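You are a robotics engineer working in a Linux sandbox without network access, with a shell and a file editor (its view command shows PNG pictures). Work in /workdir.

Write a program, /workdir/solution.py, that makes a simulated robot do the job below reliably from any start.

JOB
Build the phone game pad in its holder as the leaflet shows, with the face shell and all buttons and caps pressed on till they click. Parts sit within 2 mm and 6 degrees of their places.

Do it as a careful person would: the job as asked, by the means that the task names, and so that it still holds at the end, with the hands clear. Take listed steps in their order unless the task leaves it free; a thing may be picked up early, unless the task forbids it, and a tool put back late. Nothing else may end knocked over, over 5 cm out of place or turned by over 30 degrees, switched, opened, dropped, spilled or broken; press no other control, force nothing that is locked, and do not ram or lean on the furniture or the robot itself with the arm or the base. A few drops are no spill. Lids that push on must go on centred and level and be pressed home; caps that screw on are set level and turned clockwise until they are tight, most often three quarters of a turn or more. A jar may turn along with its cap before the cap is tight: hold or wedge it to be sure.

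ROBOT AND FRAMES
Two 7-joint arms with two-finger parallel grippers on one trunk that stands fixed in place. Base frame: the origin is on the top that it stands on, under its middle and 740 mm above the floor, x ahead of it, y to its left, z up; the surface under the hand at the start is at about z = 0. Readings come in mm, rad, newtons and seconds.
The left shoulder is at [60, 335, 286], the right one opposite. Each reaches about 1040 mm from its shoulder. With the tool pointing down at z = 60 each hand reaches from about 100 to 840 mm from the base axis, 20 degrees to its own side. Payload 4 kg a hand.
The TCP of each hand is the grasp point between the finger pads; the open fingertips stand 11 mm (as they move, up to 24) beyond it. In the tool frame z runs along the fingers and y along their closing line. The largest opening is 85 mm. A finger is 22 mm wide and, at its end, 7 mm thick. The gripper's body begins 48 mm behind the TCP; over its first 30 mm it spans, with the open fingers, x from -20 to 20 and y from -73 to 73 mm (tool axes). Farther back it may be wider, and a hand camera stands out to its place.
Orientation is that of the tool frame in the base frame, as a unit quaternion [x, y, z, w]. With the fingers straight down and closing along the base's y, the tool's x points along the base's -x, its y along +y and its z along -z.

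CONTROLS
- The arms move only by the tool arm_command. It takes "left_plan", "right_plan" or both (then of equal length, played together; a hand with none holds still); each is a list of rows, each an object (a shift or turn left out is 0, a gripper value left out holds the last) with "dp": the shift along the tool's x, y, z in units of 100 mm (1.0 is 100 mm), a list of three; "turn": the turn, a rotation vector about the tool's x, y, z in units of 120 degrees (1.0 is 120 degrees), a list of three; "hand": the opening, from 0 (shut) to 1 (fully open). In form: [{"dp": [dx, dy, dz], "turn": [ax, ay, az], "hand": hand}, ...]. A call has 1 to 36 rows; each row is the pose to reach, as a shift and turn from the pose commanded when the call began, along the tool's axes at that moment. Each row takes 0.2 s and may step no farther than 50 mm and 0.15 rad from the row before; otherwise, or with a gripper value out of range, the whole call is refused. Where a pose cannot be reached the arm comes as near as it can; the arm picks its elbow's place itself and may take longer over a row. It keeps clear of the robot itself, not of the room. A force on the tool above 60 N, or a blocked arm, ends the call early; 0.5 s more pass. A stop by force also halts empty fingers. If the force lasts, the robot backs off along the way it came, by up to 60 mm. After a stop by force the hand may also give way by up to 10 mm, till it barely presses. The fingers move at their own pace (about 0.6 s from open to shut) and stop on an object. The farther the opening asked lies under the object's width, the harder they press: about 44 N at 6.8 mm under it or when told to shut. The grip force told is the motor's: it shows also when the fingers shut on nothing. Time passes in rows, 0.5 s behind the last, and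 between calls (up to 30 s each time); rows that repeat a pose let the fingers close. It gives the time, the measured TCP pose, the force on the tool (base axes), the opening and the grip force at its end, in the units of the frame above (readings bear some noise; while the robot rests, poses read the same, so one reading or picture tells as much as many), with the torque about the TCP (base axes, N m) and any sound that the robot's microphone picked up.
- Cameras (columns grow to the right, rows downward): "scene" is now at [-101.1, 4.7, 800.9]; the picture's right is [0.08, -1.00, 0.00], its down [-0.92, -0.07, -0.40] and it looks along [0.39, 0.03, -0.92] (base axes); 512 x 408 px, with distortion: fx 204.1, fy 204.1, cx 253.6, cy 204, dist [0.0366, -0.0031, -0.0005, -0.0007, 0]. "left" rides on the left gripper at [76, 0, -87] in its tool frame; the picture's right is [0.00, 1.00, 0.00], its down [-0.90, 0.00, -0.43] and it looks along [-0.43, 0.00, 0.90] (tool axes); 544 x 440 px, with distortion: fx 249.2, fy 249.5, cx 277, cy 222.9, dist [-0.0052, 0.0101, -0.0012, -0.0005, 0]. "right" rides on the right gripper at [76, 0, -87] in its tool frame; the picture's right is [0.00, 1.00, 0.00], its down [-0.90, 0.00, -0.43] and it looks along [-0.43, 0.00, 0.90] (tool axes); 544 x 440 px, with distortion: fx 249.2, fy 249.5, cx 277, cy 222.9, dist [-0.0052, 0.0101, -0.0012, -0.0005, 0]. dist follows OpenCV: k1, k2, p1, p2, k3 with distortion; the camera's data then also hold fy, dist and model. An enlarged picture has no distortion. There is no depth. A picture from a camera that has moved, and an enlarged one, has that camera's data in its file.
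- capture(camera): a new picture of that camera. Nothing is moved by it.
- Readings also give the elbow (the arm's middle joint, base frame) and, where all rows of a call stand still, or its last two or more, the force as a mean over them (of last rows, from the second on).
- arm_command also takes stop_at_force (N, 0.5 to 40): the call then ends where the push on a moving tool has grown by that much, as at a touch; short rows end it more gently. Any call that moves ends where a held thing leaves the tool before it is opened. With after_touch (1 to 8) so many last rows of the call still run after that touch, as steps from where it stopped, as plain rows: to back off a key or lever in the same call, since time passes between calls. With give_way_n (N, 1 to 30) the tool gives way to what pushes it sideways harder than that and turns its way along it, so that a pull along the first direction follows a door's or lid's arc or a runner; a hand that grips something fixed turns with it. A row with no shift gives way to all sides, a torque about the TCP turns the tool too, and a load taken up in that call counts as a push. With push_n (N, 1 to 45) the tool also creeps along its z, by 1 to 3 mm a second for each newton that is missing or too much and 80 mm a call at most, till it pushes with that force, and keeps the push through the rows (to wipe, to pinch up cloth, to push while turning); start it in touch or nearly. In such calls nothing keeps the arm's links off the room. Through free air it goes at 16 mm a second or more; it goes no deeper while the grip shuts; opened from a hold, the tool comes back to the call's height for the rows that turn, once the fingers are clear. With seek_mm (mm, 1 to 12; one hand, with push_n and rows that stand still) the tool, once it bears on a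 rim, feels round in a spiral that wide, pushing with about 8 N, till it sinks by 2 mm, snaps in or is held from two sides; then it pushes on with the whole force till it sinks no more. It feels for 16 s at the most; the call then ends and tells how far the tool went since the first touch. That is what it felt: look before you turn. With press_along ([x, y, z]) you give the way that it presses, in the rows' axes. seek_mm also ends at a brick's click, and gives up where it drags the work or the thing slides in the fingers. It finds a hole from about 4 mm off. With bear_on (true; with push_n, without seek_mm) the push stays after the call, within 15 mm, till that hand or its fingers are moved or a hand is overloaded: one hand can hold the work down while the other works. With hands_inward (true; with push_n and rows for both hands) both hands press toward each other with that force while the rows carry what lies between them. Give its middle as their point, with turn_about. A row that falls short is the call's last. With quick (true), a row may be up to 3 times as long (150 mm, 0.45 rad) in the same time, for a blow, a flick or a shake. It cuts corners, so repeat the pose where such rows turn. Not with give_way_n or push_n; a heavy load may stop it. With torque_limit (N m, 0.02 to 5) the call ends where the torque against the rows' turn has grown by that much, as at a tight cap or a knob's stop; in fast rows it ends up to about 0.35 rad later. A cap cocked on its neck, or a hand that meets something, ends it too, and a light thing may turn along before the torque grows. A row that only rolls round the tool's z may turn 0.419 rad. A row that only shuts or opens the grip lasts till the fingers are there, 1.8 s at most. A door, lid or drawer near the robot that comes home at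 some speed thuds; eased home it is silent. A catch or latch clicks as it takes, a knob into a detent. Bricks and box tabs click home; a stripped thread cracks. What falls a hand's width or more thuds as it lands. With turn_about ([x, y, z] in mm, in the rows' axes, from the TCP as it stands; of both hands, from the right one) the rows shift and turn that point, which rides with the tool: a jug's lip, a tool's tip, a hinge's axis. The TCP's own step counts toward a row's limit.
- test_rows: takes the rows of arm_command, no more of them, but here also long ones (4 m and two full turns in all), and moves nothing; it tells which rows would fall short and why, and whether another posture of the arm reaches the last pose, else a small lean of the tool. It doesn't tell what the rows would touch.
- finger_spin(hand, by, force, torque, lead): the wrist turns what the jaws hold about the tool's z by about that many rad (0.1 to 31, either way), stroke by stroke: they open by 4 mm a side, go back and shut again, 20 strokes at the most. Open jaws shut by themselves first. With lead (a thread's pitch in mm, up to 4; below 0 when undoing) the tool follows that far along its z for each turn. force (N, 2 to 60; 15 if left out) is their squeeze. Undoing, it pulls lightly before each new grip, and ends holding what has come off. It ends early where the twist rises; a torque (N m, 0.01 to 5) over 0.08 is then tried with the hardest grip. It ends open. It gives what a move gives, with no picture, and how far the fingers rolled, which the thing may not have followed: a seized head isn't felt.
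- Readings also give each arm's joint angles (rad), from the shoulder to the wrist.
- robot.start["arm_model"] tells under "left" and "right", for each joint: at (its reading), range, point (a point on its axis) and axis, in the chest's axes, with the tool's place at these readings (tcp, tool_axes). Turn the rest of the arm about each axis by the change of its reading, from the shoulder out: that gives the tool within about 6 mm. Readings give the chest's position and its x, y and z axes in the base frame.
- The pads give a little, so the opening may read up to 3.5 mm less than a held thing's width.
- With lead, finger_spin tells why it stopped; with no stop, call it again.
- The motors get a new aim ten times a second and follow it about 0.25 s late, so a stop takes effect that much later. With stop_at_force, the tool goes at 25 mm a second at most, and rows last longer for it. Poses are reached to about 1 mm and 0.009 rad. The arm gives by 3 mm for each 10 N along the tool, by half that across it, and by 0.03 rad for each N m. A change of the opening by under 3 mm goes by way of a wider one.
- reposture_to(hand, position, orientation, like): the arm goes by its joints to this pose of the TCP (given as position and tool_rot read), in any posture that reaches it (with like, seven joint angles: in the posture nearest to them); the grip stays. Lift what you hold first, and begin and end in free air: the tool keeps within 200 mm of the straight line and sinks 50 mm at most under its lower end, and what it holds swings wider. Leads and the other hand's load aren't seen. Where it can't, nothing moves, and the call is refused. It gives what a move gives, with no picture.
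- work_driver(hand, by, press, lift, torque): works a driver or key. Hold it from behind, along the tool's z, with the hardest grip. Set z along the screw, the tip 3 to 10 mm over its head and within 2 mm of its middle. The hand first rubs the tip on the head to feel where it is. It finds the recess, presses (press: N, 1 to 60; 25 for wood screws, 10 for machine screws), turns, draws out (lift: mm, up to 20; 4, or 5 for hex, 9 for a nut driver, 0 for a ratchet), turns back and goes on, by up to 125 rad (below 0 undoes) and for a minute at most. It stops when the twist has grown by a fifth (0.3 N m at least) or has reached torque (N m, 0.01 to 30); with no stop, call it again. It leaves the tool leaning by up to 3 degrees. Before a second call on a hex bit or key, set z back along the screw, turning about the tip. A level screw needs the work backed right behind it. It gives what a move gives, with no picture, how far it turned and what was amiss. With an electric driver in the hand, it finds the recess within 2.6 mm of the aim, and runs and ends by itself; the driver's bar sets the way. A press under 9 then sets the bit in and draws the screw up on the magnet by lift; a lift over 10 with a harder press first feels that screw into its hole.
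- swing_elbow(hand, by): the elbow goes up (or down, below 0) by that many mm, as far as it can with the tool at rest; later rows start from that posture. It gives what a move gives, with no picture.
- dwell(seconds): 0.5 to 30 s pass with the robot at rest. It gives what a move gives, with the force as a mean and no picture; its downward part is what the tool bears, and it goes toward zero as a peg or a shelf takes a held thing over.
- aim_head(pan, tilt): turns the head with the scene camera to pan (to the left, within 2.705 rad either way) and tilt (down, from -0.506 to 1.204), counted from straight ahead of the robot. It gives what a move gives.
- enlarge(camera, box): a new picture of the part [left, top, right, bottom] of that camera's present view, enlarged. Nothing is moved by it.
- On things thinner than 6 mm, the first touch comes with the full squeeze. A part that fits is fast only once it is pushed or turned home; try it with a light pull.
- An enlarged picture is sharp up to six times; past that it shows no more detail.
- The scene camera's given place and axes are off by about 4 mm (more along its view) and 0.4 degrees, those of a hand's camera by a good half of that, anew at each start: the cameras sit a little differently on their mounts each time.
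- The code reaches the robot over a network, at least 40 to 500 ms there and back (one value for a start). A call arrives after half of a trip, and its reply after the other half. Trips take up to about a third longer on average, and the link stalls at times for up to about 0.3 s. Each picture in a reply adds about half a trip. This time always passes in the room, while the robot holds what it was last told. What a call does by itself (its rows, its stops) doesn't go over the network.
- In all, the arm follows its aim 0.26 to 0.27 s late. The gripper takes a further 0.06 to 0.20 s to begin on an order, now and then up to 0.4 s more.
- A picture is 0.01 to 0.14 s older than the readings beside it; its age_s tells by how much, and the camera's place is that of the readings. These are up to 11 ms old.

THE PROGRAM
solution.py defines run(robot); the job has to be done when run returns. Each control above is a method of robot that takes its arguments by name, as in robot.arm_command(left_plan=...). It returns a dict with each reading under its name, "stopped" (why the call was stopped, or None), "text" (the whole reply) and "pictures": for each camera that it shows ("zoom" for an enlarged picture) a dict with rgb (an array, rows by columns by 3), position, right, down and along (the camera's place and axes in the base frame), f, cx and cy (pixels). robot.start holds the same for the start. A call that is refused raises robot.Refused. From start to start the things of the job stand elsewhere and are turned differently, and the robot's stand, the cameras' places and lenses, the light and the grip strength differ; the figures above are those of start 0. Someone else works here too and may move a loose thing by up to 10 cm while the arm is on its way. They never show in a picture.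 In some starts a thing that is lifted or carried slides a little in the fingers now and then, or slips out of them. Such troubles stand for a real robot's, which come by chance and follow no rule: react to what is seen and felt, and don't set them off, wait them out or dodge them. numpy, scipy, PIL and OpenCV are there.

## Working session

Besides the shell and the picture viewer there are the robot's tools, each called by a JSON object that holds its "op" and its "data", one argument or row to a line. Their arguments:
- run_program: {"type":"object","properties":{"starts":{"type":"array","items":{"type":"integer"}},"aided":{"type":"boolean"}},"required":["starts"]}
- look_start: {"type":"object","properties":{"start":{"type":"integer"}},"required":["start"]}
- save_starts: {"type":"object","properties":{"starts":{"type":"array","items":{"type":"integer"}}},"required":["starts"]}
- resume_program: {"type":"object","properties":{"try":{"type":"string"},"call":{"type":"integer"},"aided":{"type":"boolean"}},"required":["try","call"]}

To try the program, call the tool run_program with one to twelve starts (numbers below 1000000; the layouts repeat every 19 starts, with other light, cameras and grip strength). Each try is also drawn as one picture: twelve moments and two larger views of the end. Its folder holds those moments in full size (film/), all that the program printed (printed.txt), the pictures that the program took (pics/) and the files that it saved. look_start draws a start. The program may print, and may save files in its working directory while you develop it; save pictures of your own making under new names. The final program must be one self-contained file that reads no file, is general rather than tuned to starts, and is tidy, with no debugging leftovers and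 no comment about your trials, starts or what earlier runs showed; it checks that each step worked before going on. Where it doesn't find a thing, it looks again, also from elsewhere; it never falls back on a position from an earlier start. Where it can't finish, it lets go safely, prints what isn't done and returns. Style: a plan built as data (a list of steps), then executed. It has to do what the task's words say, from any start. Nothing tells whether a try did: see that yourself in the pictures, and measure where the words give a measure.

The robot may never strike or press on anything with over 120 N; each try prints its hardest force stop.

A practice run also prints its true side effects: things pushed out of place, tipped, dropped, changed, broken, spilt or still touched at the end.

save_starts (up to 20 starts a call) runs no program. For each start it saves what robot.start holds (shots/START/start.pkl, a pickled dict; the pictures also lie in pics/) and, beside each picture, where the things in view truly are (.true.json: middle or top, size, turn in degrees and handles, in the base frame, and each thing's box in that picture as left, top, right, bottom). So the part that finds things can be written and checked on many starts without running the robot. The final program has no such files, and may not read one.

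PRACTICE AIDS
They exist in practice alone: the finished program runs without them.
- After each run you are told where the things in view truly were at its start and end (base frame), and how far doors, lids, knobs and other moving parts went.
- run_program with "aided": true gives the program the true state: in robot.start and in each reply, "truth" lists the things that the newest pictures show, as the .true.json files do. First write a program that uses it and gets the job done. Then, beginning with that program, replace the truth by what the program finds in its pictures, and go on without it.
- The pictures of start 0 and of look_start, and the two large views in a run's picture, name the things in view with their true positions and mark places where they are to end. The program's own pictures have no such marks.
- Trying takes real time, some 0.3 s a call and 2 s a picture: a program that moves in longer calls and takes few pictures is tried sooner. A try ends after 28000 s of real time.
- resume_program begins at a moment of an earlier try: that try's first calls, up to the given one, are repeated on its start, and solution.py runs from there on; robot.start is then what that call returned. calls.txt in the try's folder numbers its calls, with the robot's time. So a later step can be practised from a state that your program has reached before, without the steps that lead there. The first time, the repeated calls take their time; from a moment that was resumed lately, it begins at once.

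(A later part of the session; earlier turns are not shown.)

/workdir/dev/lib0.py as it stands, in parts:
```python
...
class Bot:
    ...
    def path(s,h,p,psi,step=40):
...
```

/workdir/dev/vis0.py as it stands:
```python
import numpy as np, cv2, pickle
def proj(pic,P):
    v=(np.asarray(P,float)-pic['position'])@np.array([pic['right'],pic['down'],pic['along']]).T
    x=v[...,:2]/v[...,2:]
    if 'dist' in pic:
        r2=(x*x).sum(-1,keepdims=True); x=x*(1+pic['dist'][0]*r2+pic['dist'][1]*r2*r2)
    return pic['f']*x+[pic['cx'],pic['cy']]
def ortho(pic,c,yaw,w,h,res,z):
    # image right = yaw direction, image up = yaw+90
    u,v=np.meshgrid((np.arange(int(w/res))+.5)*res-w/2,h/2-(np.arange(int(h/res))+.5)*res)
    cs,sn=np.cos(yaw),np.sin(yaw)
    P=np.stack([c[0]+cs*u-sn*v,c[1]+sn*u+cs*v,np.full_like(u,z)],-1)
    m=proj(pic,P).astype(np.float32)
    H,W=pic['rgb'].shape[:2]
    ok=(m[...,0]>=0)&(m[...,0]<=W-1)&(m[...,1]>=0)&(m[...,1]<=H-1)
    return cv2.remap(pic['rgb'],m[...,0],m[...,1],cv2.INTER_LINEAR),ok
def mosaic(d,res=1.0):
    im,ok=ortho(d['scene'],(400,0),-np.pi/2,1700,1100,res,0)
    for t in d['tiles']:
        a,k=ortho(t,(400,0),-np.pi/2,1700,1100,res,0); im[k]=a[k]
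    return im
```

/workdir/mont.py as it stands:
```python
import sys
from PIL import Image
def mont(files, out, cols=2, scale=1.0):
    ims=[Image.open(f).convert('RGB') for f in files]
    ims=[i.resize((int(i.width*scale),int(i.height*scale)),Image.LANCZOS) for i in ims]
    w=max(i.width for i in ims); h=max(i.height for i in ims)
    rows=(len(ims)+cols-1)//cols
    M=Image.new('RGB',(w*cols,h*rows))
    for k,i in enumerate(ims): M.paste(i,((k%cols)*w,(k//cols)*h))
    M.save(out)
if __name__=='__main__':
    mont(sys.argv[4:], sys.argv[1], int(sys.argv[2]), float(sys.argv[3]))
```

{"op": "run_program", "data": {
  "starts": [0,1,2,3,4,5,6,7,8,9],
  "aided": true
}}

```text
start 0: the program ran to its end; ended at 22 s after 29 calls; force stops 0; side effects: none; picture: runs/007_start0/film.png
truly, at the start (base frame, mm): lower shell middle [148.0, 112.0, 9.0], turned -144.0 degrees; pad battery middle [462.0, 546.0, 4.0], turned -172.0 degrees; circuit board middle [366.0, 258.0, 14.0], turned -119.0 degrees; rumble motor middle [541.0, 331.0, 5.0], turned -36.0 degrees; stick module middle [484.0, -21.0, 8.0], turned -55.0 degrees; contact rubber middle [340.0, 463.0, 14.0], turned -118.0 degrees; rumble motor middle [438.0, 478.0, 5.0], turned -131.0 degrees; stick module middle [469.0, 392.0, 8.0], turned -26.0 degrees; contact rubber middle [310.0, 406.0, 14.0], turned -118.0 degrees; face shell middle [265.0, -238.0, 8.0], turned 34.0 degrees; shoulder bar middle [399.0, 89.0, 6.0], turned 78.0 degrees; shoulder bar middle [390.0, -385.0, 6.0], turned -3.0 degrees; direction cross middle [448.0, -93.0, 7.0], turned -157.0 degrees; home button middle [412.0, -47.0, 6.0], turned 139.0 degrees; play button middle [273.0, -118.0, 6.0], turned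 44.0 degrees; play button middle [353.0, -363.0, 6.0], turned -5.0 degrees
truly, at the end (base frame, mm): lower shell middle [148.0, 112.0, 9.0], turned -144.0 degrees; pad battery middle [462.0, 546.0, 4.0], turned -172.0 degrees; circuit board middle [366.0, 258.0, 14.0], turned -119.0 degrees; rumble motor middle [541.0, 331.0, 5.0], turned -36.0 degrees; stick module middle [484.0, -21.0, 8.0], turned -55.0 degrees; contact rubber middle [340.0, 463.0, 14.0], turned -118.0 degrees; rumble motor middle [438.0, 478.0, 5.0], turned -131.0 degrees; stick module middle [469.0, 392.0, 8.0], turned -26.0 degrees; contact rubber middle [310.0, 406.0, 14.0], turned -118.0 degrees; face shell middle [265.0, -238.0, 8.0], turned 34.0 degrees; shoulder bar middle [399.0, 89.0, 6.0], turned 78.0 degrees; thumb cap middle [313.0, -384.0, 7.0], turned -179.0 degrees; shoulder bar middle [390.0, -385.0, 6.0], turned -3.0 degrees; thumb cap middle [206.0, -476.0, 7.0], turned -129.0 degrees; direction cross middle [448.0, -93.0, 7.0], turned -157.0 degrees; home button middle [412.0, -47.0, 6.0], turned 139.0 degrees
18

start 1: the program ran to its end; ended at 19 s after 29 calls; force stops 0; side effects: none; picture: runs/007_start1/film.png
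truly, at the start (base frame, mm): lower shell middle [54.0, 165.0, 9.0], turned -69.0 degrees; pad battery middle [421.0, 6.0, 4.0], turned 178.0 degrees; circuit board middle [383.0, 263.0, 14.0], turned -84.0 degrees; rumble motor middle [244.0, 357.0, 5.0], turned 61.0 degrees; stick module middle [178.0, 216.0, 8.0], turned -105.0 degrees; contact rubber middle [446.0, 446.0, 14.0], turned -122.0 degrees; rumble motor middle [173.0, 323.0, 5.0], turned 6.0 degrees; stick module middle [266.0, 171.0, 8.0], turned 33.0 degrees; contact rubber middle [413.0, 391.0, 14.0], turned -122.0 degrees; face shell middle [411.0, -335.0, 8.0], turned -152.0 degrees; shoulder bar middle [297.0, -329.0, 6.0], turned -99.0 degrees; thumb cap middle [261.0, -358.0, 7.0], turned -105.0 degrees; thumb cap middle [309.0, -169.0, 7.0], turned -64.0 degrees; direction cross middle [78.0, -127.0, 7.0], turned -34.0 degrees; home button middle [379.0, 95.0, 6.0], turned 150.0 degrees; play button middle [344.0, -179.0, 6.0], turned -23.0 degrees
truly, at the end (base frame, mm): lower shell middle [54.0, 165.0, 9.0], turned -69.0 degrees; pad battery middle [421.0, 6.0, 4.0], turned 178.0 degrees; circuit board middle [383.0, 263.0, 14.0], turned -84.0 degrees; rumble motor middle [244.0, 357.0, 5.0], turned 61.0 degrees; stick module middle [178.0, 216.0, 8.0], turned -105.0 degrees; contact rubber middle [446.0, 446.0, 14.0], turned -122.0 degrees; rumble motor middle [173.0, 323.0, 5.0], turned 6.0 degrees; stick module middle [266.0, 171.0, 8.0], turned 33.0 degrees; contact rubber middle [413.0, 391.0, 14.0], turned -122.0 degrees; face shell middle [411.0, -335.0, 8.0], turned -152.0 degrees; shoulder bar middle [297.0, -329.0, 6.0], turned -99.0 degrees; thumb cap middle [261.0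, -358.0, 7.0], turned -105.0 degrees; shoulder bar middle [162.0, -395.0, 6.0], turned 158.0 degrees; thumb cap middle [309.0, -169.0, 7.0], turned -64.0 degrees; direction cross middle [78.0, -127.0, 7.0], turned -34.0 degrees; home button middle [379.0, 95.0, 6.0], turned 150.0 degrees
17

start 2: the program ran to its end; ended at 26 s after 29 calls; force stops 0; side effects: none; picture: runs/007_start2/film.png
truly, at the start (base frame, mm): lower shell middle [315.0, 338.0, 9.0], turned 149.0 degrees; pad battery middle [416.0, 203.0, 4.0], turned -6.0 degrees; circuit board middle [447.0, 358.0, 14.0], turned -90.0 degrees; rumble motor middle [272.0, 451.0, 5.0], turned -26.0 degrees; stick module middle [181.0, 179.0, 8.0], turned -162.0 degrees; contact rubber middle [566.0, 500.0, 14.0], turned -106.0 degrees; stick module middle [265.0, 520.0, 8.0], turned -176.0 degrees; contact rubber middle [548.0, 439.0, 14.0], turned -106.0 degrees; face shell middle [133.0, 36.0, 8.0], turned -92.0 degrees; thumb cap middle [527.0, -219.0, 7.0], turned 146.0 degrees; shoulder bar middle [321.0, -48.0, 6.0], turned 95.0 degrees; thumb cap middle [365.0, -77.0, 7.0], turned 161.0 degrees; direction cross middle [205.0, 98.0, 7.0], turned -20.0 degrees; home button middle [322.0, -9.0, 6.0], turned 30.0 degrees; play button middle [418.0, -318.0, 6.0], turned -139.0 degrees; play button middle [219.0, -252.0, 6.0], turned 76.0 degrees
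truly, at the end (base frame, mm): lower shell middle [315.0, 338.0, 9.0], turned 149.0 degrees; pad battery middle [416.0, 203.0, 4.0], turned -6.0 degrees; circuit board middle [447.0, 358.0, 14.0], turned -90.0 degrees; rumble motor middle [272.0, 451.0, 5.0], turned -26.0 degrees; stick module middle [181.0, 179.0, 8.0], turned -162.0 degrees; contact rubber middle [566.0, 500.0, 14.0], turned -106.0 degrees; rumble motor middle [144.0, 441.0, 5.0], turned -135.0 degrees; stick module middle [265.0, 520.0, 8.0], turned -176.0 degrees; contact rubber middle [548.0, 439.0, 14.0], turned -106.0 degrees; face shell middle [133.0, 36.0, 8.0], turned -92.0 degrees; shoulder bar middle [254.0, -378.0, 6.0], turned -61.0 degrees; thumb cap middle [527.0, -219.0, 7.0], turned 146.0 degrees; shoulder bar middle [321.0, -48.0, 6.0], turned 95.0 degrees; thumb cap middle [365.0, -77.0, 7.0], turned 161.0 degrees; direction cross middle [205.0, 98.0, 7.0], turned -20.0 degrees; home button middle [322.0, -9.0, 6.0], turned 30.0 degrees
17

start 3: the program ran to its end; ended at 19 s after 29 calls; force stops 0; side effects: none; picture: runs/007_start3/film.png
truly, at the start (base frame, mm): lower shell middle [440.0, 19.0, 9.0], turned 36.0 degrees; pad battery middle [187.0, 16.0, 4.0], turned 143.0 degrees; circuit board middle [348.0, 180.0, 14.0], turned -113.0 degrees; rumble motor middle [319.0, 444.0, 5.0], turned 171.0 degrees; stick module middle [263.0, 291.0, 8.0], turned -65.0 degrees; contact rubber middle [561.0, 372.0, 14.0], turned -118.0 degrees; rumble motor middle [225.0, 310.0, 5.0], turned -7.0 degrees; stick module middle [105.0, 40.0, 8.0], turned 74.0 degrees; contact rubber middle [532.0, 316.0, 14.0], turned -118.0 degrees; face shell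 middle [583.0, -436.0, 8.0], turned -115.0 degrees; shoulder bar middle [408.0, -204.0, 6.0], turned 95.0 degrees; thumb cap middle [176.0, -237.0, 7.0], turned 156.0 degrees; shoulder bar middle [350.0, -182.0, 6.0], turned 94.0 degrees; thumb cap middle [393.0, -288.0, 7.0], turned 152.0 degrees; direction cross middle [348.0, -237.0, 7.0], turned -18.0 degrees; play button middle [400.0, -143.0, 6.0], turned 15.0 degrees
truly, at the end (base frame, mm): lower shell middle [440.0, 19.0, 9.0], turned 36.0 degrees; pad battery middle [187.0, 16.0, 4.0], turned 143.0 degrees; circuit board middle [348.0, 180.0, 14.0], turned -113.0 degrees; rumble motor middle [319.0, 444.0, 5.0], turned 171.0 degrees; stick module middle [263.0, 291.0, 8.0], turned -65.0 degrees; contact rubber middle [561.0, 372.0, 14.0], turned -118.0 degrees; rumble motor middle [225.0, 310.0, 5.0], turned -7.0 degrees; stick module middle [105.0, 40.0, 8.0], turned 74.0 degrees; contact rubber middle [532.0, 316.0, 14.0], turned -118.0 degrees; face shell middle [583.0, -436.0, 8.0], turned -115.0 degrees; shoulder bar middle [408.0, -204.0, 6.0], turned 95.0 degrees; thumb cap middle [176.0, -237.0, 7.0], turned 156.0 degrees; shoulder bar middle [350.0, -182.0, 6.0], turned 94.0 degrees; thumb cap middle [393.0, -288.0, 7.0], turned 152.0 degrees; direction cross middle [348.0, -237.0, 7.0], turned -18.0 degrees; home button middle [267.0, -255.0, 6.0], turned 124.0 degrees
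17

start 4: the program ran to its end; ended at 32 s after 29 calls; force stops 0; side effects: none; picture: runs/007_start4/film.png
truly, at the start (base frame, mm): lower shell middle [125.0, 160.0, 9.0], turned -142.0 degrees; pad battery middle [424.0, -206.0, 4.0], turned 157.0 degrees; circuit board middle [364.0, 57.0, 14.0], turned -58.0 degrees; rumble motor middle [363.0, 226.0, 5.0], turned -78.0 degrees; stick module middle [483.0, 78.0, 8.0], turned 129.0 degrees; contact rubber middle [509.0, 230.0, 14.0], turned -61.0 degrees; rumble motor middle [470.0, 305.0, 5.0], turned 152.0 degrees; stick module middle [411.0, -44.0, 8.0], turned 85.0 degrees; contact rubber middle [540.0, 174.0, 14.0], turned -61.0 degrees; face shell middle [264.0, -333.0, 8.0], turned 180.0 degrees; shoulder bar middle [453.0, -363.0, 6.0], turned 130.0 degrees; thumb cap middle [476.0, -433.0, 7.0], turned -102.0 degrees; direction cross middle [379.0, -156.0, 7.0], turned 179.0 degrees; home button middle [459.0, -100.0, 6.0], turned -119.0 degrees; play button middle [535.0, -554.0, 6.0], turned -15.0 degrees; leaflet middle [613.0, -153.0, 133.0], turned -90.0 degrees
truly, at the end (base frame, mm): lower shell middle [125.0, 160.0, 9.0], turned -142.0 degrees; pad battery middle [424.0, -206.0, 4.0], turned 157.0 degrees; circuit board middle [364.0, 57.0, 14.0], turned -58.0 degrees; rumble motor middle [363.0, 226.0, 5.0], turned -78.0 degrees; stick module middle [483.0, 78.0, 8.0], turned 129.0 degrees; contact rubber middle [509.0, 230.0, 14.0], turned -61.0 degrees; rumble motor middle [470.0, 305.0, 5.0], turned 152.0 degrees; stick module middle [411.0, -44.0, 8.0], turned 85.0 degrees; contact rubber middle [540.0, 174.0, 14.0], turned -61.0 degrees; face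 shell middle [264.0, -333.0, 8.0], turned 180.0 degrees; shoulder bar middle [110.0, -508.0, 6.0], turned -111.0 degrees; thumb cap middle [177.0, -444.0, 7.0], turned 86.0 degrees; shoulder bar middle [453.0, -363.0, 6.0], turned 130.0 degrees; thumb cap middle [476.0, -433.0, 7.0], turned -102.0 degrees; direction cross middle [379.0, -156.0, 7.0], turned 179.0 degrees; home button middle [459.0, -100.0, 6.0], turned -119.0 degrees
18

start 5: the program ran to its end; ended at 29 s after 29 calls; force stops 0; side effects: none; picture: runs/007_start5/film.png
truly, at the start (base frame, mm): lower shell middle [171.0, 93.0, 9.0], turned 59.0 degrees; pad battery middle [202.0, 393.0, 4.0], turned -176.0 degrees; circuit board middle [444.0, 211.0, 14.0], turned -83.0 degrees; rumble motor middle [420.0, 547.0, 5.0], turned -1.0 degrees; stick module middle [399.0, -71.0, 8.0], turned -9.0 degrees; contact rubber middle [583.0, 361.0, 14.0], turned -115.0 degrees; rumble motor middle [410.0, 359.0, 5.0], turned 0.0 degrees; stick module middle [314.0, 248.0, 8.0], turned 48.0 degrees; contact rubber middle [557.0, 303.0, 14.0], turned -115.0 degrees; face shell middle [243.0, -130.0, 8.0], turned -3.0 degrees; thumb cap middle [459.0, -17.0, 7.0], turned 115.0 degrees; thumb cap middle [344.0, -119.0, 7.0], turned -15.0 degrees; direction cross middle [444.0, -275.0, 7.0], turned 108.0 degrees; home button middle [430.0, -189.0, 6.0], turned -86.0 degrees; play button middle [298.0, -258.0, 6.0], turned -137.0 degrees; play button middle [413.0, -320.0, 6.0], turned 86.0 degrees
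truly, at the end (base frame, mm): lower shell middle [171.0, 93.0, 9.0], turned 59.0 degrees; pad battery middle [202.0, 393.0, 4.0], turned -176.0 degrees; circuit board middle [444.0, 211.0, 14.0], turned -83.0 degrees; rumble motor middle [420.0, 547.0, 5.0], turned -1.0 degrees; stick module middle [399.0, -71.0, 8.0], turned -9.0 degrees; contact rubber middle [583.0, 361.0, 14.0], turned -115.0 degrees; rumble motor middle [410.0, 359.0, 5.0], turned 0.0 degrees; stick module middle [314.0, 248.0, 8.0], turned 48.0 degrees; contact rubber middle [557.0, 303.0, 14.0], turned -115.0 degrees; face shell middle [243.0, -130.0, 8.0], turned -3.0 degrees; shoulder bar middle [102.0, -394.0, 6.0], turned 67.0 degrees; thumb cap middle [459.0, -17.0, 7.0], turned 115.0 degrees; shoulder bar middle [204.0, -77.0, 6.0], turned 2.0 degrees; thumb cap middle [344.0, -119.0, 7.0], turned -15.0 degrees; direction cross middle [444.0, -275.0, 7.0], turned 108.0 degrees; home button middle [430.0, -189.0, 6.0], turned -86.0 degrees
17

start 6: the program ran to its end; ended at 23 s after 29 calls; force stops 0; side effects: none; picture: runs/007_start6/film.png
truly, at the start (base frame, mm): lower shell middle [237.0, 133.0, 9.0], turned -17.0 degrees; pad battery middle [323.0, 248.0, 4.0], turned 44.0 degrees; circuit board middle [426.0, 130.0, 14.0], turned -53.0 degrees; contact rubber middle [425.0, 349.0, 14.0], turned -106.0 degrees; rumble motor middle [505.0, 339.0, 5.0], turned -44.0 degrees; contact rubber middle [408.0, 287.0, 14.0], turned -106.0 degrees; face shell middle [275.0, -265.0, 8.0], turned 31.0 degrees; shoulder bar middle [460.0, -150.0, 6.0], turned 179.0 degrees; thumb cap middle [381.0, -547.0, 7.0], turned 146.0 degrees; thumb cap middle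 [520.0, -443.0, 7.0], turned 33.0 degrees; direction cross middle [379.0, -464.0, 7.0], turned -8.0 degrees; home button middle [511.0, -291.0, 6.0], turned 161.0 degrees; play button middle [470.0, -344.0, 6.0], turned -123.0 degrees; play button middle [236.0, -124.0, 6.0], turned 53.0 degrees; play button middle [542.0, -316.0, 6.0], turned -143.0 degrees; play button middle [422.0, -149.0, 6.0], turned -93.0 degrees
truly, at the end (base frame, mm): lower shell middle [237.0, 133.0, 9.0], turned -17.0 degrees; pad battery middle [323.0, 248.0, 4.0], turned 44.0 degrees; circuit board middle [426.0, 130.0, 14.0], turned -53.0 degrees; rumble motor middle [262.0, 291.0, 5.0], turned 144.0 degrees; stick module middle [255.0, 419.0, 8.0], turned -112.0 degrees; contact rubber middle [425.0, 349.0, 14.0], turned -106.0 degrees; rumble motor middle [505.0, 339.0, 5.0], turned -44.0 degrees; stick module middle [205.0, 267.0, 8.0], turned 81.0 degrees; contact rubber middle [408.0, 287.0, 14.0], turned -106.0 degrees; face shell middle [275.0, -265.0, 8.0], turned 31.0 degrees; shoulder bar middle [460.0, -150.0, 6.0], turned 179.0 degrees; thumb cap middle [381.0, -547.0, 7.0], turned 146.0 degrees; shoulder bar middle [197.0, -412.0, 6.0], turned 49.0 degrees; thumb cap middle [520.0, -443.0, 7.0], turned 33.0 degrees; direction cross middle [379.0, -464.0, 7.0], turned -8.0 degrees; home button middle [511.0, -291.0, 6.0], turned 161.0 degrees
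17

start 7: the program ran to its end; ended at 38 s after 29 calls; force stops 0; side effects: none; picture: runs/007_start7/film.png
truly, at the start (base frame, mm): lower shell middle [303.0, 306.0, 9.0], turned 110.0 degrees; pad battery middle [474.0, -24.0, 4.0], turned -106.0 degrees; circuit board middle [452.0, 184.0, 14.0], turned -76.0 degrees; rumble motor middle [228.0, 481.0, 5.0], turned -38.0 degrees; contact rubber middle [427.0, 457.0, 14.0], turned -91.0 degrees; rumble motor middle [363.0, 451.0, 5.0], turned -118.0 degrees; stick module middle [191.0, 173.0, 8.0], turned 129.0 degrees; contact rubber middle [426.0, 393.0, 14.0], turned -91.0 degrees; face shell middle [393.0, -254.0, 8.0], turned 80.0 degrees; shoulder bar middle [318.0, -134.0, 6.0], turned -147.0 degrees; thumb cap middle [216.0, -232.0, 7.0], turned 45.0 degrees; thumb cap middle [514.0, -130.0, 7.0], turned 174.0 degrees; direction cross middle [414.0, -47.0, 7.0], turned 82.0 degrees; home button middle [213.0, -159.0, 6.0], turned -40.0 degrees; play button middle [243.0, -67.0, 6.0], turned -157.0 degrees; play button middle [394.0, 7.0, 6.0], turned -102.0 degrees
truly, at the end (base frame, mm): lower shell middle [303.0, 306.0, 9.0], turned 110.0 degrees; pad battery middle [474.0, -24.0, 4.0], turned -106.0 degrees; circuit board middle [452.0, 184.0, 14.0], turned -76.0 degrees; rumble motor middle [228.0, 481.0, 5.0], turned -38.0 degrees; stick module middle [183.0, 421.0, 8.0], turned -143.0 degrees; contact rubber middle [427.0, 457.0, 14.0], turned -91.0 degrees; rumble motor middle [363.0, 451.0, 5.0], turned -118.0 degrees; stick module middle [191.0, 173.0, 8.0], turned 129.0 degrees; contact rubber middle [426.0, 393.0, 14.0], turned -91.0 degrees; face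 shell middle [393.0, -254.0, 8.0], turned 80.0 degrees; shoulder bar middle [318.0, -134.0, 6.0], turned -147.0 degrees; thumb cap middle [216.0, -232.0, 7.0], turned 45.0 degrees; shoulder bar middle [162.0, 58.0, 6.0], turned -52.0 degrees; thumb cap middle [514.0, -130.0, 7.0], turned 174.0 degrees; direction cross middle [414.0, -47.0, 7.0], turned 82.0 degrees; home button middle [213.0, -159.0, 6.0], turned -40.0 degrees
16

start 8: the program ran to its end; ended at 20 s after 29 calls; force stops 0; side effects: none; picture: runs/007_start8/film.png
truly, at the start (base frame, mm): lower shell middle [126.0, 133.0, 9.0], turned 65.0 degrees; pad battery middle [258.0, 306.0, 4.0], turned -97.0 degrees; circuit board middle [405.0, 325.0, 14.0], turned -75.0 degrees; rumble motor middle [356.0, 162.0, 5.0], turned 67.0 degrees; contact rubber middle [528.0, 451.0, 14.0], turned -96.0 degrees; rumble motor middle [329.0, 488.0, 5.0], turned -42.0 degrees; contact rubber middle [521.0, 387.0, 14.0], turned -96.0 degrees; face shell middle [195.0, -102.0, 8.0], turned 141.0 degrees; shoulder bar middle [278.0, -272.0, 6.0], turned 173.0 degrees; thumb cap middle [401.0, -20.0, 7.0], turned -32.0 degrees; direction cross middle [313.0, -66.0, 7.0], turned 19.0 degrees; home button middle [344.0, 8.0, 6.0], turned -154.0 degrees; play button middle [378.0, -368.0, 6.0], turned -26.0 degrees; play button middle [362.0, 125.0, 6.0], turned -134.0 degrees; play button middle [505.0, -178.0, 6.0], turned 72.0 degrees; play button middle [422.0, 91.0, 6.0], turned -160.0 degrees
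truly, at the end (base frame, mm): lower shell middle [126.0, 133.0, 9.0], turned 65.0 degrees; pad battery middle [258.0, 306.0, 4.0], turned -97.0 degrees; circuit board middle [405.0, 325.0, 14.0], turned -75.0 degrees; rumble motor middle [356.0, 162.0, 5.0], turned 67.0 degrees; stick module middle [247.0, 232.0, 8.0], turned -31.0 degrees; contact rubber middle [528.0, 451.0, 14.0], turned -96.0 degrees; rumble motor middle [329.0, 488.0, 5.0], turned -42.0 degrees; stick module middle [214.0, 403.0, 8.0], turned -172.0 degrees; contact rubber middle [521.0, 387.0, 14.0], turned -96.0 degrees; face shell middle [195.0, -102.0, 8.0], turned 141.0 degrees; shoulder bar middle [278.0, -272.0, 6.0], turned 173.0 degrees; thumb cap middle [401.0, -20.0, 7.0], turned -32.0 degrees; shoulder bar middle [144.0, -234.0, 6.0], turned 30.0 degrees; thumb cap middle [181.0, -213.0, 7.0], turned -11.0 degrees; direction cross middle [313.0, -66.0, 7.0], turned 19.0 degrees; home button middle [344.0, 8.0, 6.0], turned -154.0 degrees
16

start 9: the program ran to its end; ended at 20 s after 29 calls; force stops 0; side effects: none; picture: runs/007_start9/film.png
truly, at the start (base frame, mm): lower shell middle [113.0, -177.0, 9.0], turned 39.0 degrees; pad battery middle [289.0, 8.0, 4.0], turned 101.0 degrees; circuit board middle [402.0, -50.0, 14.0], turned -80.0 degrees; rumble motor middle [509.0, 306.0, 5.0], turned 165.0 degrees; stick module middle [122.0, 84.0, 8.0], turned 36.0 degrees; contact rubber middle [530.0, 231.0, 14.0], turned -107.0 degrees; rumble motor middle [271.0, 59.0, 5.0], turned -4.0 degrees; stick module middle [432.0, 239.0, 8.0], turned -162.0 degrees; contact rubber middle [511.0, 170.0, 14.0], turned -107.0 degrees; face shell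 middle [338.0, -326.0, 8.0], turned 3.0 degrees; shoulder bar middle [224.0, -263.0, 6.0], turned -15.0 degrees; thumb cap middle [290.0, -567.0, 7.0], turned 66.0 degrees; shoulder bar middle [634.0, -435.0, 6.0], turned -66.0 degrees; thumb cap middle [547.0, -416.0, 7.0], turned -57.0 degrees; direction cross middle [303.0, -401.0, 7.0], turned 62.0 degrees; play button middle [402.0, -166.0, 6.0], turned 11.0 degrees
truly, at the end (base frame, mm): lower shell middle [113.0, -177.0, 9.0], turned 39.0 degrees; pad battery middle [289.0, 8.0, 4.0], turned 101.0 degrees; circuit board middle [402.0, -50.0, 14.0], turned -80.0 degrees; rumble motor middle [509.0, 306.0, 5.0], turned 165.0 degrees; stick module middle [122.0, 84.0, 8.0], turned 36.0 degrees; contact rubber middle [530.0, 231.0, 14.0], turned -107.0 degrees; rumble motor middle [271.0, 59.0, 5.0], turned -4.0 degrees; stick module middle [432.0, 239.0, 8.0], turned -162.0 degrees; contact rubber middle [511.0, 170.0, 14.0], turned -107.0 degrees; face shell middle [338.0, -326.0, 8.0], turned 3.0 degrees; shoulder bar middle [224.0, -263.0, 6.0], turned -15.0 degrees; thumb cap middle [290.0, -567.0, 7.0], turned 66.0 degrees; thumb cap middle [547.0, -416.0, 7.0], turned -57.0 degrees; direction cross middle [303.0, -401.0, 7.0], turned 62.0 degrees; home button middle [151.0, -564.0, 6.0], turned -129.0 degrees; play button middle [188.0, -513.0, 6.0], turned -51.0 degrees
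18
```

{"op": "run_program", "data": {
  "starts": [10,11,12,13,14,15,16,17,18],
  "aided": true
}}

```text
start 10: the program ran to its end; ended at 29 s after 29 calls; force stops 0; side effects: none; picture: runs/008_start10/film.png
truly, at the start (base frame, mm): lower shell middle [595.0, 412.0, 9.0], turned 139.0 degrees; pad battery middle [224.0, 213.0, 4.0], turned -92.0 degrees; circuit board middle [418.0, 286.0, 14.0], turned -83.0 degrees; rumble motor middle [275.0, 184.0, 5.0], turned 173.0 degrees; stick module middle [442.0, 151.0, 8.0], turned -56.0 degrees; contact rubber middle [419.0, 465.0, 14.0], turned -90.0 degrees; rumble motor middle [219.0, 295.0, 5.0], turned -52.0 degrees; stick module middle [379.0, 519.0, 8.0], turned -115.0 degrees; contact rubber middle [418.0, 401.0, 14.0], turned -90.0 degrees; face shell middle [161.0, -122.0, 8.0], turned 148.0 degrees; thumb cap middle [455.0, -255.0, 7.0], turned 106.0 degrees; shoulder bar middle [471.0, -156.0, 6.0], turned 156.0 degrees; thumb cap middle [434.0, -166.0, 7.0], turned 3.0 degrees; direction cross middle [442.0, -405.0, 7.0], turned -120.0 degrees; home button middle [339.0, -110.0, 6.0], turned -101.0 degrees; play button middle [419.0, -57.0, 6.0], turned 96.0 degrees
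truly, at the end (base frame, mm): lower shell middle [595.0, 412.0, 9.0], turned 139.0 degrees; pad battery middle [224.0, 213.0, 4.0], turned -92.0 degrees; circuit board middle [418.0, 286.0, 14.0], turned -83.0 degrees; rumble motor middle [275.0, 184.0, 5.0], turned 173.0 degrees; stick module middle [442.0, 151.0, 8.0], turned -56.0 degrees; contact rubber middle [419.0, 465.0, 14.0], turned -90.0 degrees; rumble motor middle [219.0, 295.0, 5.0], turned -52.0 degrees; stick module middle [379.0, 519.0, 8.0], turned -115.0 degrees; contact rubber middle [418.0, 401.0, 14.0], turned -90.0 degrees; face shell middle [161.0, -122.0, 8.0], turned 148.0 degrees; shoulder bar middle [261.0, -213.0, 6.0], turned -89.0 degrees; thumb cap middle [455.0, -255.0, 7.0], turned 106.0 degrees; shoulder bar middle [471.0, -156.0, 6.0], turned 156.0 degrees; thumb cap middle [434.0, -166.0, 7.0], turned 3.0 degrees; direction cross middle [442.0, -405.0, 7.0], turned -120.0 degrees; home button middle [339.0, -110.0, 6.0], turned -101.0 degrees
16

start 11: the program ran to its end; ended at 19 s after 29 calls; force stops 0; side effects: none; picture: runs/008_start11/film.png
truly, at the start (base frame, mm): lower shell middle [418.0, 55.0, 9.0], turned 113.0 degrees; pad battery middle [229.0, 377.0, 4.0], turned 140.0 degrees; circuit board middle [433.0, 382.0, 14.0], turned -89.0 degrees; rumble motor middle [438.0, 264.0, 5.0], turned 128.0 degrees; stick module middle [343.0, 483.0, 8.0], turned 13.0 degrees; contact rubber middle [480.0, 565.0, 14.0], turned -57.0 degrees; rumble motor middle [360.0, 353.0, 5.0], turned 133.0 degrees; contact rubber middle [516.0, 512.0, 14.0], turned -57.0 degrees; face shell middle [131.0, -80.0, 8.0], turned 20.0 degrees; shoulder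 bar middle [382.0, -234.0, 6.0], turned 50.0 degrees; thumb cap middle [456.0, -121.0, 7.0], turned 29.0 degrees; shoulder bar middle [495.0, -112.0, 6.0], turned -60.0 degrees; thumb cap middle [274.0, -47.0, 7.0], turned 137.0 degrees; direction cross middle [487.0, -53.0, 7.0], turned -87.0 degrees; home button middle [242.0, 15.0, 6.0], turned -48.0 degrees; play button middle [321.0, -239.0, 6.0], turned 109.0 degrees
truly, at the end (base frame, mm): lower shell middle [418.0, 55.0, 9.0], turned 113.0 degrees; pad battery middle [229.0, 377.0, 4.0], turned 140.0 degrees; circuit board middle [433.0, 382.0, 14.0], turned -89.0 degrees; rumble motor middle [438.0, 264.0, 5.0], turned 128.0 degrees; stick module middle [343.0, 483.0, 8.0], turned 13.0 degrees; contact rubber middle [480.0, 565.0, 14.0], turned -57.0 degrees; rumble motor middle [360.0, 353.0, 5.0], turned 133.0 degrees; stick module middle [193.0, 526.0, 8.0], turned -82.0 degrees; contact rubber middle [516.0, 512.0, 14.0], turned -57.0 degrees; face shell middle [131.0, -80.0, 8.0], turned 20.0 degrees; shoulder bar middle [382.0, -234.0, 6.0], turned 50.0 degrees; thumb cap middle [456.0, -121.0, 7.0], turned 29.0 degrees; shoulder bar middle [495.0, -112.0, 6.0], turned -60.0 degrees; thumb cap middle [274.0, -47.0, 7.0], turned 137.0 degrees; direction cross middle [487.0, -53.0, 7.0], turned -87.0 degrees; home button middle [242.0, 15.0, 6.0], turned -48.0 degrees
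16

start 12: the program ran to its end; ended at 22 s after 29 calls; force stops 0; side effects: none; picture: runs/008_start12/film.png
truly, at the start (base frame, mm): lower shell middle [178.0, 225.0, 9.0], turned -72.0 degrees; pad battery middle [416.0, -76.0, 4.0], turned 153.0 degrees; circuit board middle [366.0, 229.0, 14.0], turned -85.0 degrees; rumble motor middle [375.0, 487.0, 5.0], turned 8.0 degrees; stick module middle [451.0, 121.0, 8.0], turned -8.0 degrees; contact rubber middle [501.0, 407.0, 14.0], turned -91.0 degrees; rumble motor middle [280.0, 499.0, 5.0], turned 149.0 degrees; stick module middle [258.0, 240.0, 8.0], turned -170.0 degrees; contact rubber middle [500.0, 343.0, 14.0], turned -91.0 degrees; face shell middle [120.0, 16.0, 8.0], turned -101.0 degrees; shoulder bar middle [272.0, -272.0, 6.0], turned -74.0 degrees; thumb cap middle [389.0, -284.0, 7.0], turned -48.0 degrees; shoulder bar middle [223.0, -349.0, 6.0], turned 12.0 degrees; thumb cap middle [554.0, -337.0, 7.0], turned 168.0 degrees; direction cross middle [196.0, -65.0, 7.0], turned 52.0 degrees; home button middle [539.0, -300.0, 6.0], turned 135.0 degrees
truly, at the end (base frame, mm): lower shell middle [178.0, 225.0, 9.0], turned -72.0 degrees; pad battery middle [416.0, -76.0, 4.0], turned 153.0 degrees; circuit board middle [366.0, 229.0, 14.0], turned -85.0 degrees; rumble motor middle [375.0, 487.0, 5.0], turned 8.0 degrees; stick module middle [451.0, 121.0, 8.0], turned -8.0 degrees; contact rubber middle [501.0, 407.0, 14.0], turned -91.0 degrees; rumble motor middle [280.0, 499.0, 5.0], turned 149.0 degrees; stick module middle [258.0, 240.0, 8.0], turned -170.0 degrees; contact rubber middle [500.0, 343.0, 14.0], turned -91.0 degrees; face shell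 middle [120.0, 16.0, 8.0], turned -101.0 degrees; shoulder bar middle [272.0, -272.0, 6.0], turned -74.0 degrees; thumb cap middle [389.0, -284.0, 7.0], turned -48.0 degrees; shoulder bar middle [223.0, -349.0, 6.0], turned 12.0 degrees; thumb cap middle [554.0, -337.0, 7.0], turned 168.0 degrees; direction cross middle [196.0, -65.0, 7.0], turned 52.0 degrees; home button middle [539.0, -300.0, 6.0], turned 135.0 degrees
16

start 13: the program ran to its end; ended at 20 s after 29 calls; force stops 0; side effects: none; picture: runs/008_start13/film.png
truly, at the start (base frame, mm): lower shell middle [303.0, 517.0, 9.0], turned 12.0 degrees; pad battery middle [146.0, 330.0, 4.0], turned 2.0 degrees; circuit board middle [423.0, 205.0, 14.0], turned -60.0 degrees; rumble motor middle [303.0, 334.0, 5.0], turned -23.0 degrees; stick module middle [354.0, 447.0, 8.0], turned -156.0 degrees; contact rubber middle [487.0, 377.0, 14.0], turned -120.0 degrees; rumble motor middle [621.0, 350.0, 5.0], turned -170.0 degrees; stick module middle [403.0, 339.0, 8.0], turned -170.0 degrees; contact rubber middle [455.0, 321.0, 14.0], turned -120.0 degrees; face shell middle [156.0, -26.0, 8.0], turned -48.0 degrees; shoulder bar middle [481.0, -254.0, 6.0], turned 171.0 degrees; thumb cap middle [289.0, -117.0, 7.0], turned 79.0 degrees; shoulder bar middle [140.0, -243.0, 6.0], turned 52.0 degrees; thumb cap middle [128.0, -286.0, 7.0], turned 97.0 degrees; direction cross middle [401.0, 62.0, 7.0], turned 72.0 degrees; home button middle [348.0, -98.0, 6.0], turned 140.0 degrees
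truly, at the end (base frame, mm): lower shell middle [303.0, 517.0, 9.0], turned 12.0 degrees; pad battery middle [146.0, 330.0, 4.0], turned 2.0 degrees; circuit board middle [423.0, 205.0, 14.0], turned -60.0 degrees; rumble motor middle [303.0, 334.0, 5.0], turned -23.0 degrees; stick module middle [354.0, 447.0, 8.0], turned -156.0 degrees; contact rubber middle [487.0, 377.0, 14.0], turned -120.0 degrees; rumble motor middle [621.0, 350.0, 5.0], turned -170.0 degrees; stick module middle [403.0, 339.0, 8.0], turned -170.0 degrees; contact rubber middle [455.0, 321.0, 14.0], turned -120.0 degrees; face shell middle [156.0, -26.0, 8.0], turned -48.0 degrees; shoulder bar middle [481.0, -254.0, 6.0], turned 171.0 degrees; thumb cap middle [289.0, -117.0, 7.0], turned 79.0 degrees; shoulder bar middle [140.0, -243.0, 6.0], turned 52.0 degrees; thumb cap middle [128.0, -286.0, 7.0], turned 97.0 degrees; direction cross middle [401.0, 62.0, 7.0], turned 72.0 degrees; home button middle [348.0, -98.0, 6.0], turned 140.0 degrees
16

start 14: the program ran to its end; ended at 21 s after 29 calls; force stops 0; side effects: none; picture: runs/008_start14/film.png
truly, at the start (base frame, mm): lower shell middle [433.0, -86.0, 9.0], turned -70.0 degrees; pad battery middle [195.0, 281.0, 4.0], turned -20.0 degrees; circuit board middle [411.0, 115.0, 14.0], turned -65.0 degrees; rumble motor middle [446.0, 270.0, 5.0], turned 16.0 degrees; stick module middle [63.0, 106.0, 8.0], turned -94.0 degrees; contact rubber middle [326.0, 338.0, 14.0], turned -102.0 degrees; rumble motor middle [312.0, 201.0, 5.0], turned -34.0 degrees; stick module middle [498.0, 90.0, 8.0], turned 46.0 degrees; contact rubber middle [312.0, 276.0, 14.0], turned -102.0 degrees; face shell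 middle [214.0, -297.0, 8.0], turned 173.0 degrees; shoulder bar middle [402.0, -512.0, 6.0], turned 170.0 degrees; thumb cap middle [323.0, -429.0, 7.0], turned -82.0 degrees; shoulder bar middle [326.0, -244.0, 6.0], turned -14.0 degrees; direction cross middle [420.0, -422.0, 7.0], turned 47.0 degrees; home button middle [334.0, -562.0, 6.0], turned 72.0 degrees; play button middle [490.0, -233.0, 6.0], turned 156.0 degrees
truly, at the end (base frame, mm): lower shell middle [433.0, -86.0, 9.0], turned -70.0 degrees; pad battery middle [195.0, 281.0, 4.0], turned -20.0 degrees; circuit board middle [411.0, 115.0, 14.0], turned -65.0 degrees; rumble motor middle [446.0, 270.0, 5.0], turned 16.0 degrees; stick module middle [63.0, 106.0, 8.0], turned -94.0 degrees; contact rubber middle [326.0, 338.0, 14.0], turned -102.0 degrees; rumble motor middle [312.0, 201.0, 5.0], turned -34.0 degrees; stick module middle [498.0, 90.0, 8.0], turned 46.0 degrees; contact rubber middle [312.0, 276.0, 14.0], turned -102.0 degrees; face shell middle [214.0, -297.0, 8.0], turned 173.0 degrees; shoulder bar middle [402.0, -512.0, 6.0], turned 170.0 degrees; thumb cap middle [323.0, -429.0, 7.0], turned -82.0 degrees; shoulder bar middle [326.0, -244.0, 6.0], turned -14.0 degrees; thumb cap middle [211.0, -410.0, 7.0], turned 99.0 degrees; direction cross middle [420.0, -422.0, 7.0], turned 47.0 degrees; home button middle [334.0, -562.0, 6.0], turned 72.0 degrees
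17

start 15: the program ran to its end; ended at 32 s after 29 calls; force stops 0; side effects: none; picture: runs/008_start15/film.png
truly, at the start (base frame, mm): lower shell middle [346.0, 367.0, 9.0], turned 106.0 degrees; pad battery middle [470.0, 17.0, 4.0], turned 170.0 degrees; circuit board middle [414.0, 163.0, 14.0], turned -66.0 degrees; rumble motor middle [162.0, 30.0, 5.0], turned 160.0 degrees; stick module middle [273.0, 277.0, 8.0], turned -102.0 degrees; contact rubber middle [489.0, 355.0, 14.0], turned -93.0 degrees; rumble motor middle [326.0, 199.0, 5.0], turned 9.0 degrees; stick module middle [414.0, -53.0, 8.0], turned -25.0 degrees; contact rubber middle [486.0, 291.0, 14.0], turned -93.0 degrees; face shell middle [165.0, -208.0, 8.0], turned -46.0 degrees; shoulder bar middle [484.0, -402.0, 6.0], turned 16.0 degrees; thumb cap middle [543.0, -357.0, 7.0], turned 93.0 degrees; shoulder bar middle [206.0, -367.0, 6.0], turned -109.0 degrees; thumb cap middle [433.0, -336.0, 7.0], turned -65.0 degrees; direction cross middle [375.0, 5.0, 7.0], turned 119.0 degrees; play button middle [339.0, 70.0, 6.0], turned 67.0 degrees
truly, at the end (base frame, mm): lower shell middle [346.0, 367.0, 9.0], turned 106.0 degrees; pad battery middle [470.0, 17.0, 4.0], turned 170.0 degrees; circuit board middle [414.0, 163.0, 14.0], turned -66.0 degrees; rumble motor middle [162.0, 30.0, 5.0], turned 160.0 degrees; stick module middle [273.0, 277.0, 8.0], turned -102.0 degrees; contact rubber middle [489.0, 355.0, 14.0], turned -93.0 degrees; rumble motor middle [326.0, 199.0, 5.0], turned 9.0 degrees; stick module middle [414.0, -53.0, 8.0], turned -25.0 degrees; contact rubber middle [486.0, 291.0, 14.0], turned -93.0 degrees; face shell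 middle [165.0, -208.0, 8.0], turned -46.0 degrees; shoulder bar middle [484.0, -402.0, 6.0], turned 16.0 degrees; thumb cap middle [543.0, -357.0, 7.0], turned 93.0 degrees; shoulder bar middle [206.0, -367.0, 6.0], turned -109.0 degrees; thumb cap middle [433.0, -336.0, 7.0], turned -65.0 degrees; direction cross middle [375.0, 5.0, 7.0], turned 119.0 degrees; home button middle [155.0, -341.0, 6.0], turned 61.0 degrees
17

start 16: the program ran to its end; ended at 26 s after 29 calls; force stops 0; side effects: none; picture: runs/008_start16/film.png
truly, at the start (base frame, mm): lower shell middle [395.0, 248.0, 9.0], turned 58.0 degrees; pad battery middle [300.0, 661.0, 4.0], turned 159.0 degrees; circuit board middle [374.0, 435.0, 14.0], turned -78.0 degrees; rumble motor middle [215.0, 395.0, 5.0], turned 131.0 degrees; stick module middle [273.0, 591.0, 8.0], turned 40.0 degrees; contact rubber middle [387.0, 633.0, 14.0], turned -85.0 degrees; rumble motor middle [572.0, 451.0, 5.0], turned 32.0 degrees; stick module middle [16.0, 479.0, 8.0], turned 151.0 degrees; contact rubber middle [393.0, 569.0, 14.0], turned -85.0 degrees; face shell middle [26.0, 136.0, 8.0], turned 71.0 degrees; shoulder bar middle [520.0, -78.0, 6.0], turned 98.0 degrees; thumb cap middle [303.0, 5.0, 7.0], turned 5.0 degrees; shoulder bar middle [68.0, -63.0, 6.0], turned -87.0 degrees; thumb cap middle [251.0, -267.0, 7.0], turned -173.0 degrees; direction cross middle [232.0, -115.0, 7.0], turned 102.0 degrees; home button middle [334.0, 60.0, 6.0], turned -44.0 degrees
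truly, at the end (base frame, mm): lower shell middle [395.0, 248.0, 9.0], turned 58.0 degrees; pad battery middle [300.0, 661.0, 4.0], turned 159.0 degrees; circuit board middle [374.0, 435.0, 14.0], turned -78.0 degrees; rumble motor middle [215.0, 395.0, 5.0], turned 131.0 degrees; stick module middle [273.0, 591.0, 8.0], turned 40.0 degrees; contact rubber middle [387.0, 633.0, 14.0], turned -85.0 degrees; stick module middle [16.0, 479.0, 8.0], turned 151.0 degrees; contact rubber middle [393.0, 569.0, 14.0], turned -85.0 degrees; face shell middle [26.0, 136.0, 8.0], turned 71.0 degrees; shoulder bar middle [520.0, -78.0, 6.0], turned 98.0 degrees; thumb cap middle [303.0, 5.0, 7.0], turned 5.0 degrees; shoulder bar middle [68.0, -63.0, 6.0], turned -87.0 degrees; thumb cap middle [251.0, -267.0, 7.0], turned -173.0 degrees; direction cross middle [232.0, -115.0, 7.0], turned 102.0 degrees; home button middle [334.0, 60.0, 6.0], turned -44.0 degrees; play button middle [320.0, -46.0, 6.0], turned -48.0 degrees
17

start 17: the program ran to its end; ended at 20 s after 29 calls; force stops 0; side effects: none; picture: runs/008_start17/film.png
truly, at the start (base frame, mm): lower shell middle [265.0, 206.0, 9.0], turned 118.0 degrees; pad battery middle [291.0, 475.0, 4.0], turned -122.0 degrees; circuit board middle [463.0, 171.0, 14.0], turned -85.0 degrees; rumble motor middle [372.0, 191.0, 5.0], turned 116.0 degrees; stick module middle [266.0, 370.0, 8.0], turned 140.0 degrees; contact rubber middle [410.0, 356.0, 14.0], turned -65.0 degrees; rumble motor middle [532.0, 350.0, 5.0], turned 45.0 degrees; stick module middle [175.0, 192.0, 8.0], turned 168.0 degrees; contact rubber middle [437.0, 298.0, 14.0], turned -65.0 degrees; face shell middle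 [163.0, -149.0, 8.0], turned -3.0 degrees; thumb cap middle [401.0, 143.0, 7.0], turned -75.0 degrees; shoulder bar middle [394.0, -38.0, 6.0], turned -86.0 degrees; direction cross middle [402.0, -94.0, 7.0], turned 63.0 degrees; home button middle [398.0, -414.0, 6.0], turned 107.0 degrees; play button middle [497.0, -187.0, 6.0], turned 114.0 degrees; play button middle [436.0, -329.0, 6.0], turned -145.0 degrees
truly, at the end (base frame, mm): lower shell middle [265.0, 206.0, 9.0], turned 118.0 degrees; pad battery middle [291.0, 475.0, 4.0], turned -122.0 degrees; circuit board middle [463.0, 171.0, 14.0], turned -85.0 degrees; rumble motor middle [372.0, 191.0, 5.0], turned 116.0 degrees; stick module middle [266.0, 370.0, 8.0], turned 140.0 degrees; contact rubber middle [410.0, 356.0, 14.0], turned -65.0 degrees; rumble motor middle [532.0, 350.0, 5.0], turned 45.0 degrees; stick module middle [175.0, 192.0, 8.0], turned 168.0 degrees; contact rubber middle [437.0, 298.0, 14.0], turned -65.0 degrees; face shell middle [163.0, -149.0, 8.0], turned -3.0 degrees; shoulder bar middle [154.0, -324.0, 6.0], turned 78.0 degrees; thumb cap middle [401.0, 143.0, 7.0], turned -75.0 degrees; shoulder bar middle [394.0, -38.0, 6.0], turned -86.0 degrees; thumb cap middle [224.0, -224.0, 7.0], turned -171.0 degrees; direction cross middle [402.0, -94.0, 7.0], turned 63.0 degrees; home button middle [398.0, -414.0, 6.0], turned 107.0 degrees
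17

start 18: the program ran to its end; ended at 20 s after 29 calls; force stops 0; side effects: none; picture: runs/008_start18/film.png
truly, at the start (base frame, mm): lower shell middle [519.0, 534.0, 9.0], turned -109.0 degrees; pad battery middle [241.0, 427.0, 4.0], turned -11.0 degrees; circuit board middle [374.0, 224.0, 14.0], turned -101.0 degrees; rumble motor middle [180.0, 64.0, 5.0], turned 55.0 degrees; stick module middle [389.0, -60.0, 8.0], turned -13.0 degrees; contact rubber middle [419.0, 443.0, 14.0], turned -116.0 degrees; rumble motor middle [251.0, 481.0, 5.0], turned 31.0 degrees; stick module middle [502.0, 334.0, 8.0], turned 94.0 degrees; contact rubber middle [391.0, 386.0, 14.0], turned -116.0 degrees; face shell middle [296.0, -165.0, 8.0], turned 101.0 degrees; shoulder bar middle [484.0, -365.0, 6.0], turned -12.0 degrees; thumb cap middle [406.0, -379.0, 7.0], turned -74.0 degrees; shoulder bar middle [429.0, -112.0, 6.0], turned -106.0 degrees; thumb cap middle [496.0, -119.0, 7.0], turned 55.0 degrees; direction cross middle [437.0, 76.0, 7.0], turned -12.0 degrees; home button middle [449.0, -231.0, 6.0], turned -85.0 degrees
truly, at the end (base frame, mm): lower shell middle [519.0, 534.0, 9.0], turned -109.0 degrees; pad battery middle [241.0, 427.0, 4.0], turned -11.0 degrees; circuit board middle [374.0, 224.0, 14.0], turned -101.0 degrees; rumble motor middle [180.0, 64.0, 5.0], turned 55.0 degrees; stick module middle [389.0, -60.0, 8.0], turned -13.0 degrees; contact rubber middle [419.0, 443.0, 14.0], turned -116.0 degrees; rumble motor middle [251.0, 481.0, 5.0], turned 31.0 degrees; stick module middle [502.0, 334.0, 8.0], turned 94.0 degrees; contact rubber middle [391.0, 386.0, 14.0], turned -116.0 degrees;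 face shell middle [296.0, -165.0, 8.0], turned 101.0 degrees; shoulder bar middle [484.0, -365.0, 6.0], turned -12.0 degrees; thumb cap middle [406.0, -379.0, 7.0], turned -74.0 degrees; shoulder bar middle [429.0, -112.0, 6.0], turned -106.0 degrees; thumb cap middle [496.0, -119.0, 7.0], turned 55.0 degrees; direction cross middle [437.0, 76.0, 7.0], turned -12.0 degrees; home button middle [449.0, -231.0, 6.0], turned -85.0 degrees
16
```

```bash
cd /workdir; mkdir -p data; for i in $(seq 0 9); do cp runs/007_start$i/survey.pkl data/survey$i.pkl; done; for i in $(seq 10 18); do cp runs/008_start$i/survey.pkl data/survey$i.pkl; done; df -h . | tail -1; du -sh runs; python3 - <<'EOF'
import sys; sys.path.insert(0,'dev')
from vis0 import *
ims=[]
for i in range(19):
    d=pickle.load(open(f'data/survey{i}.pkl','rb'))
    m=mosaic(d); cv2.imwrite(f'tmp/mos{i}.png',m[...,::-1])
    m=cv2.resize(m[150:],None,fx=.29,fy=.29,interpolation=cv2.INTER_AREA); m=(255*(m/255.)**.8).astype(np.uint8)
    cv2.putText(m,str(i),(5,25),0,.8,(255,255,0),2); ims.append(m)
ims.append(ims[0]*0)
cv2.imwrite('tmp/a.png',np.vstack([np.hstack(ims[k:k+4]) for k in range(0,20,4)])[...,::-1])
EOF
```

```text
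/dev/vda        252G  2.3G   79G   3% /
577M	runs
```

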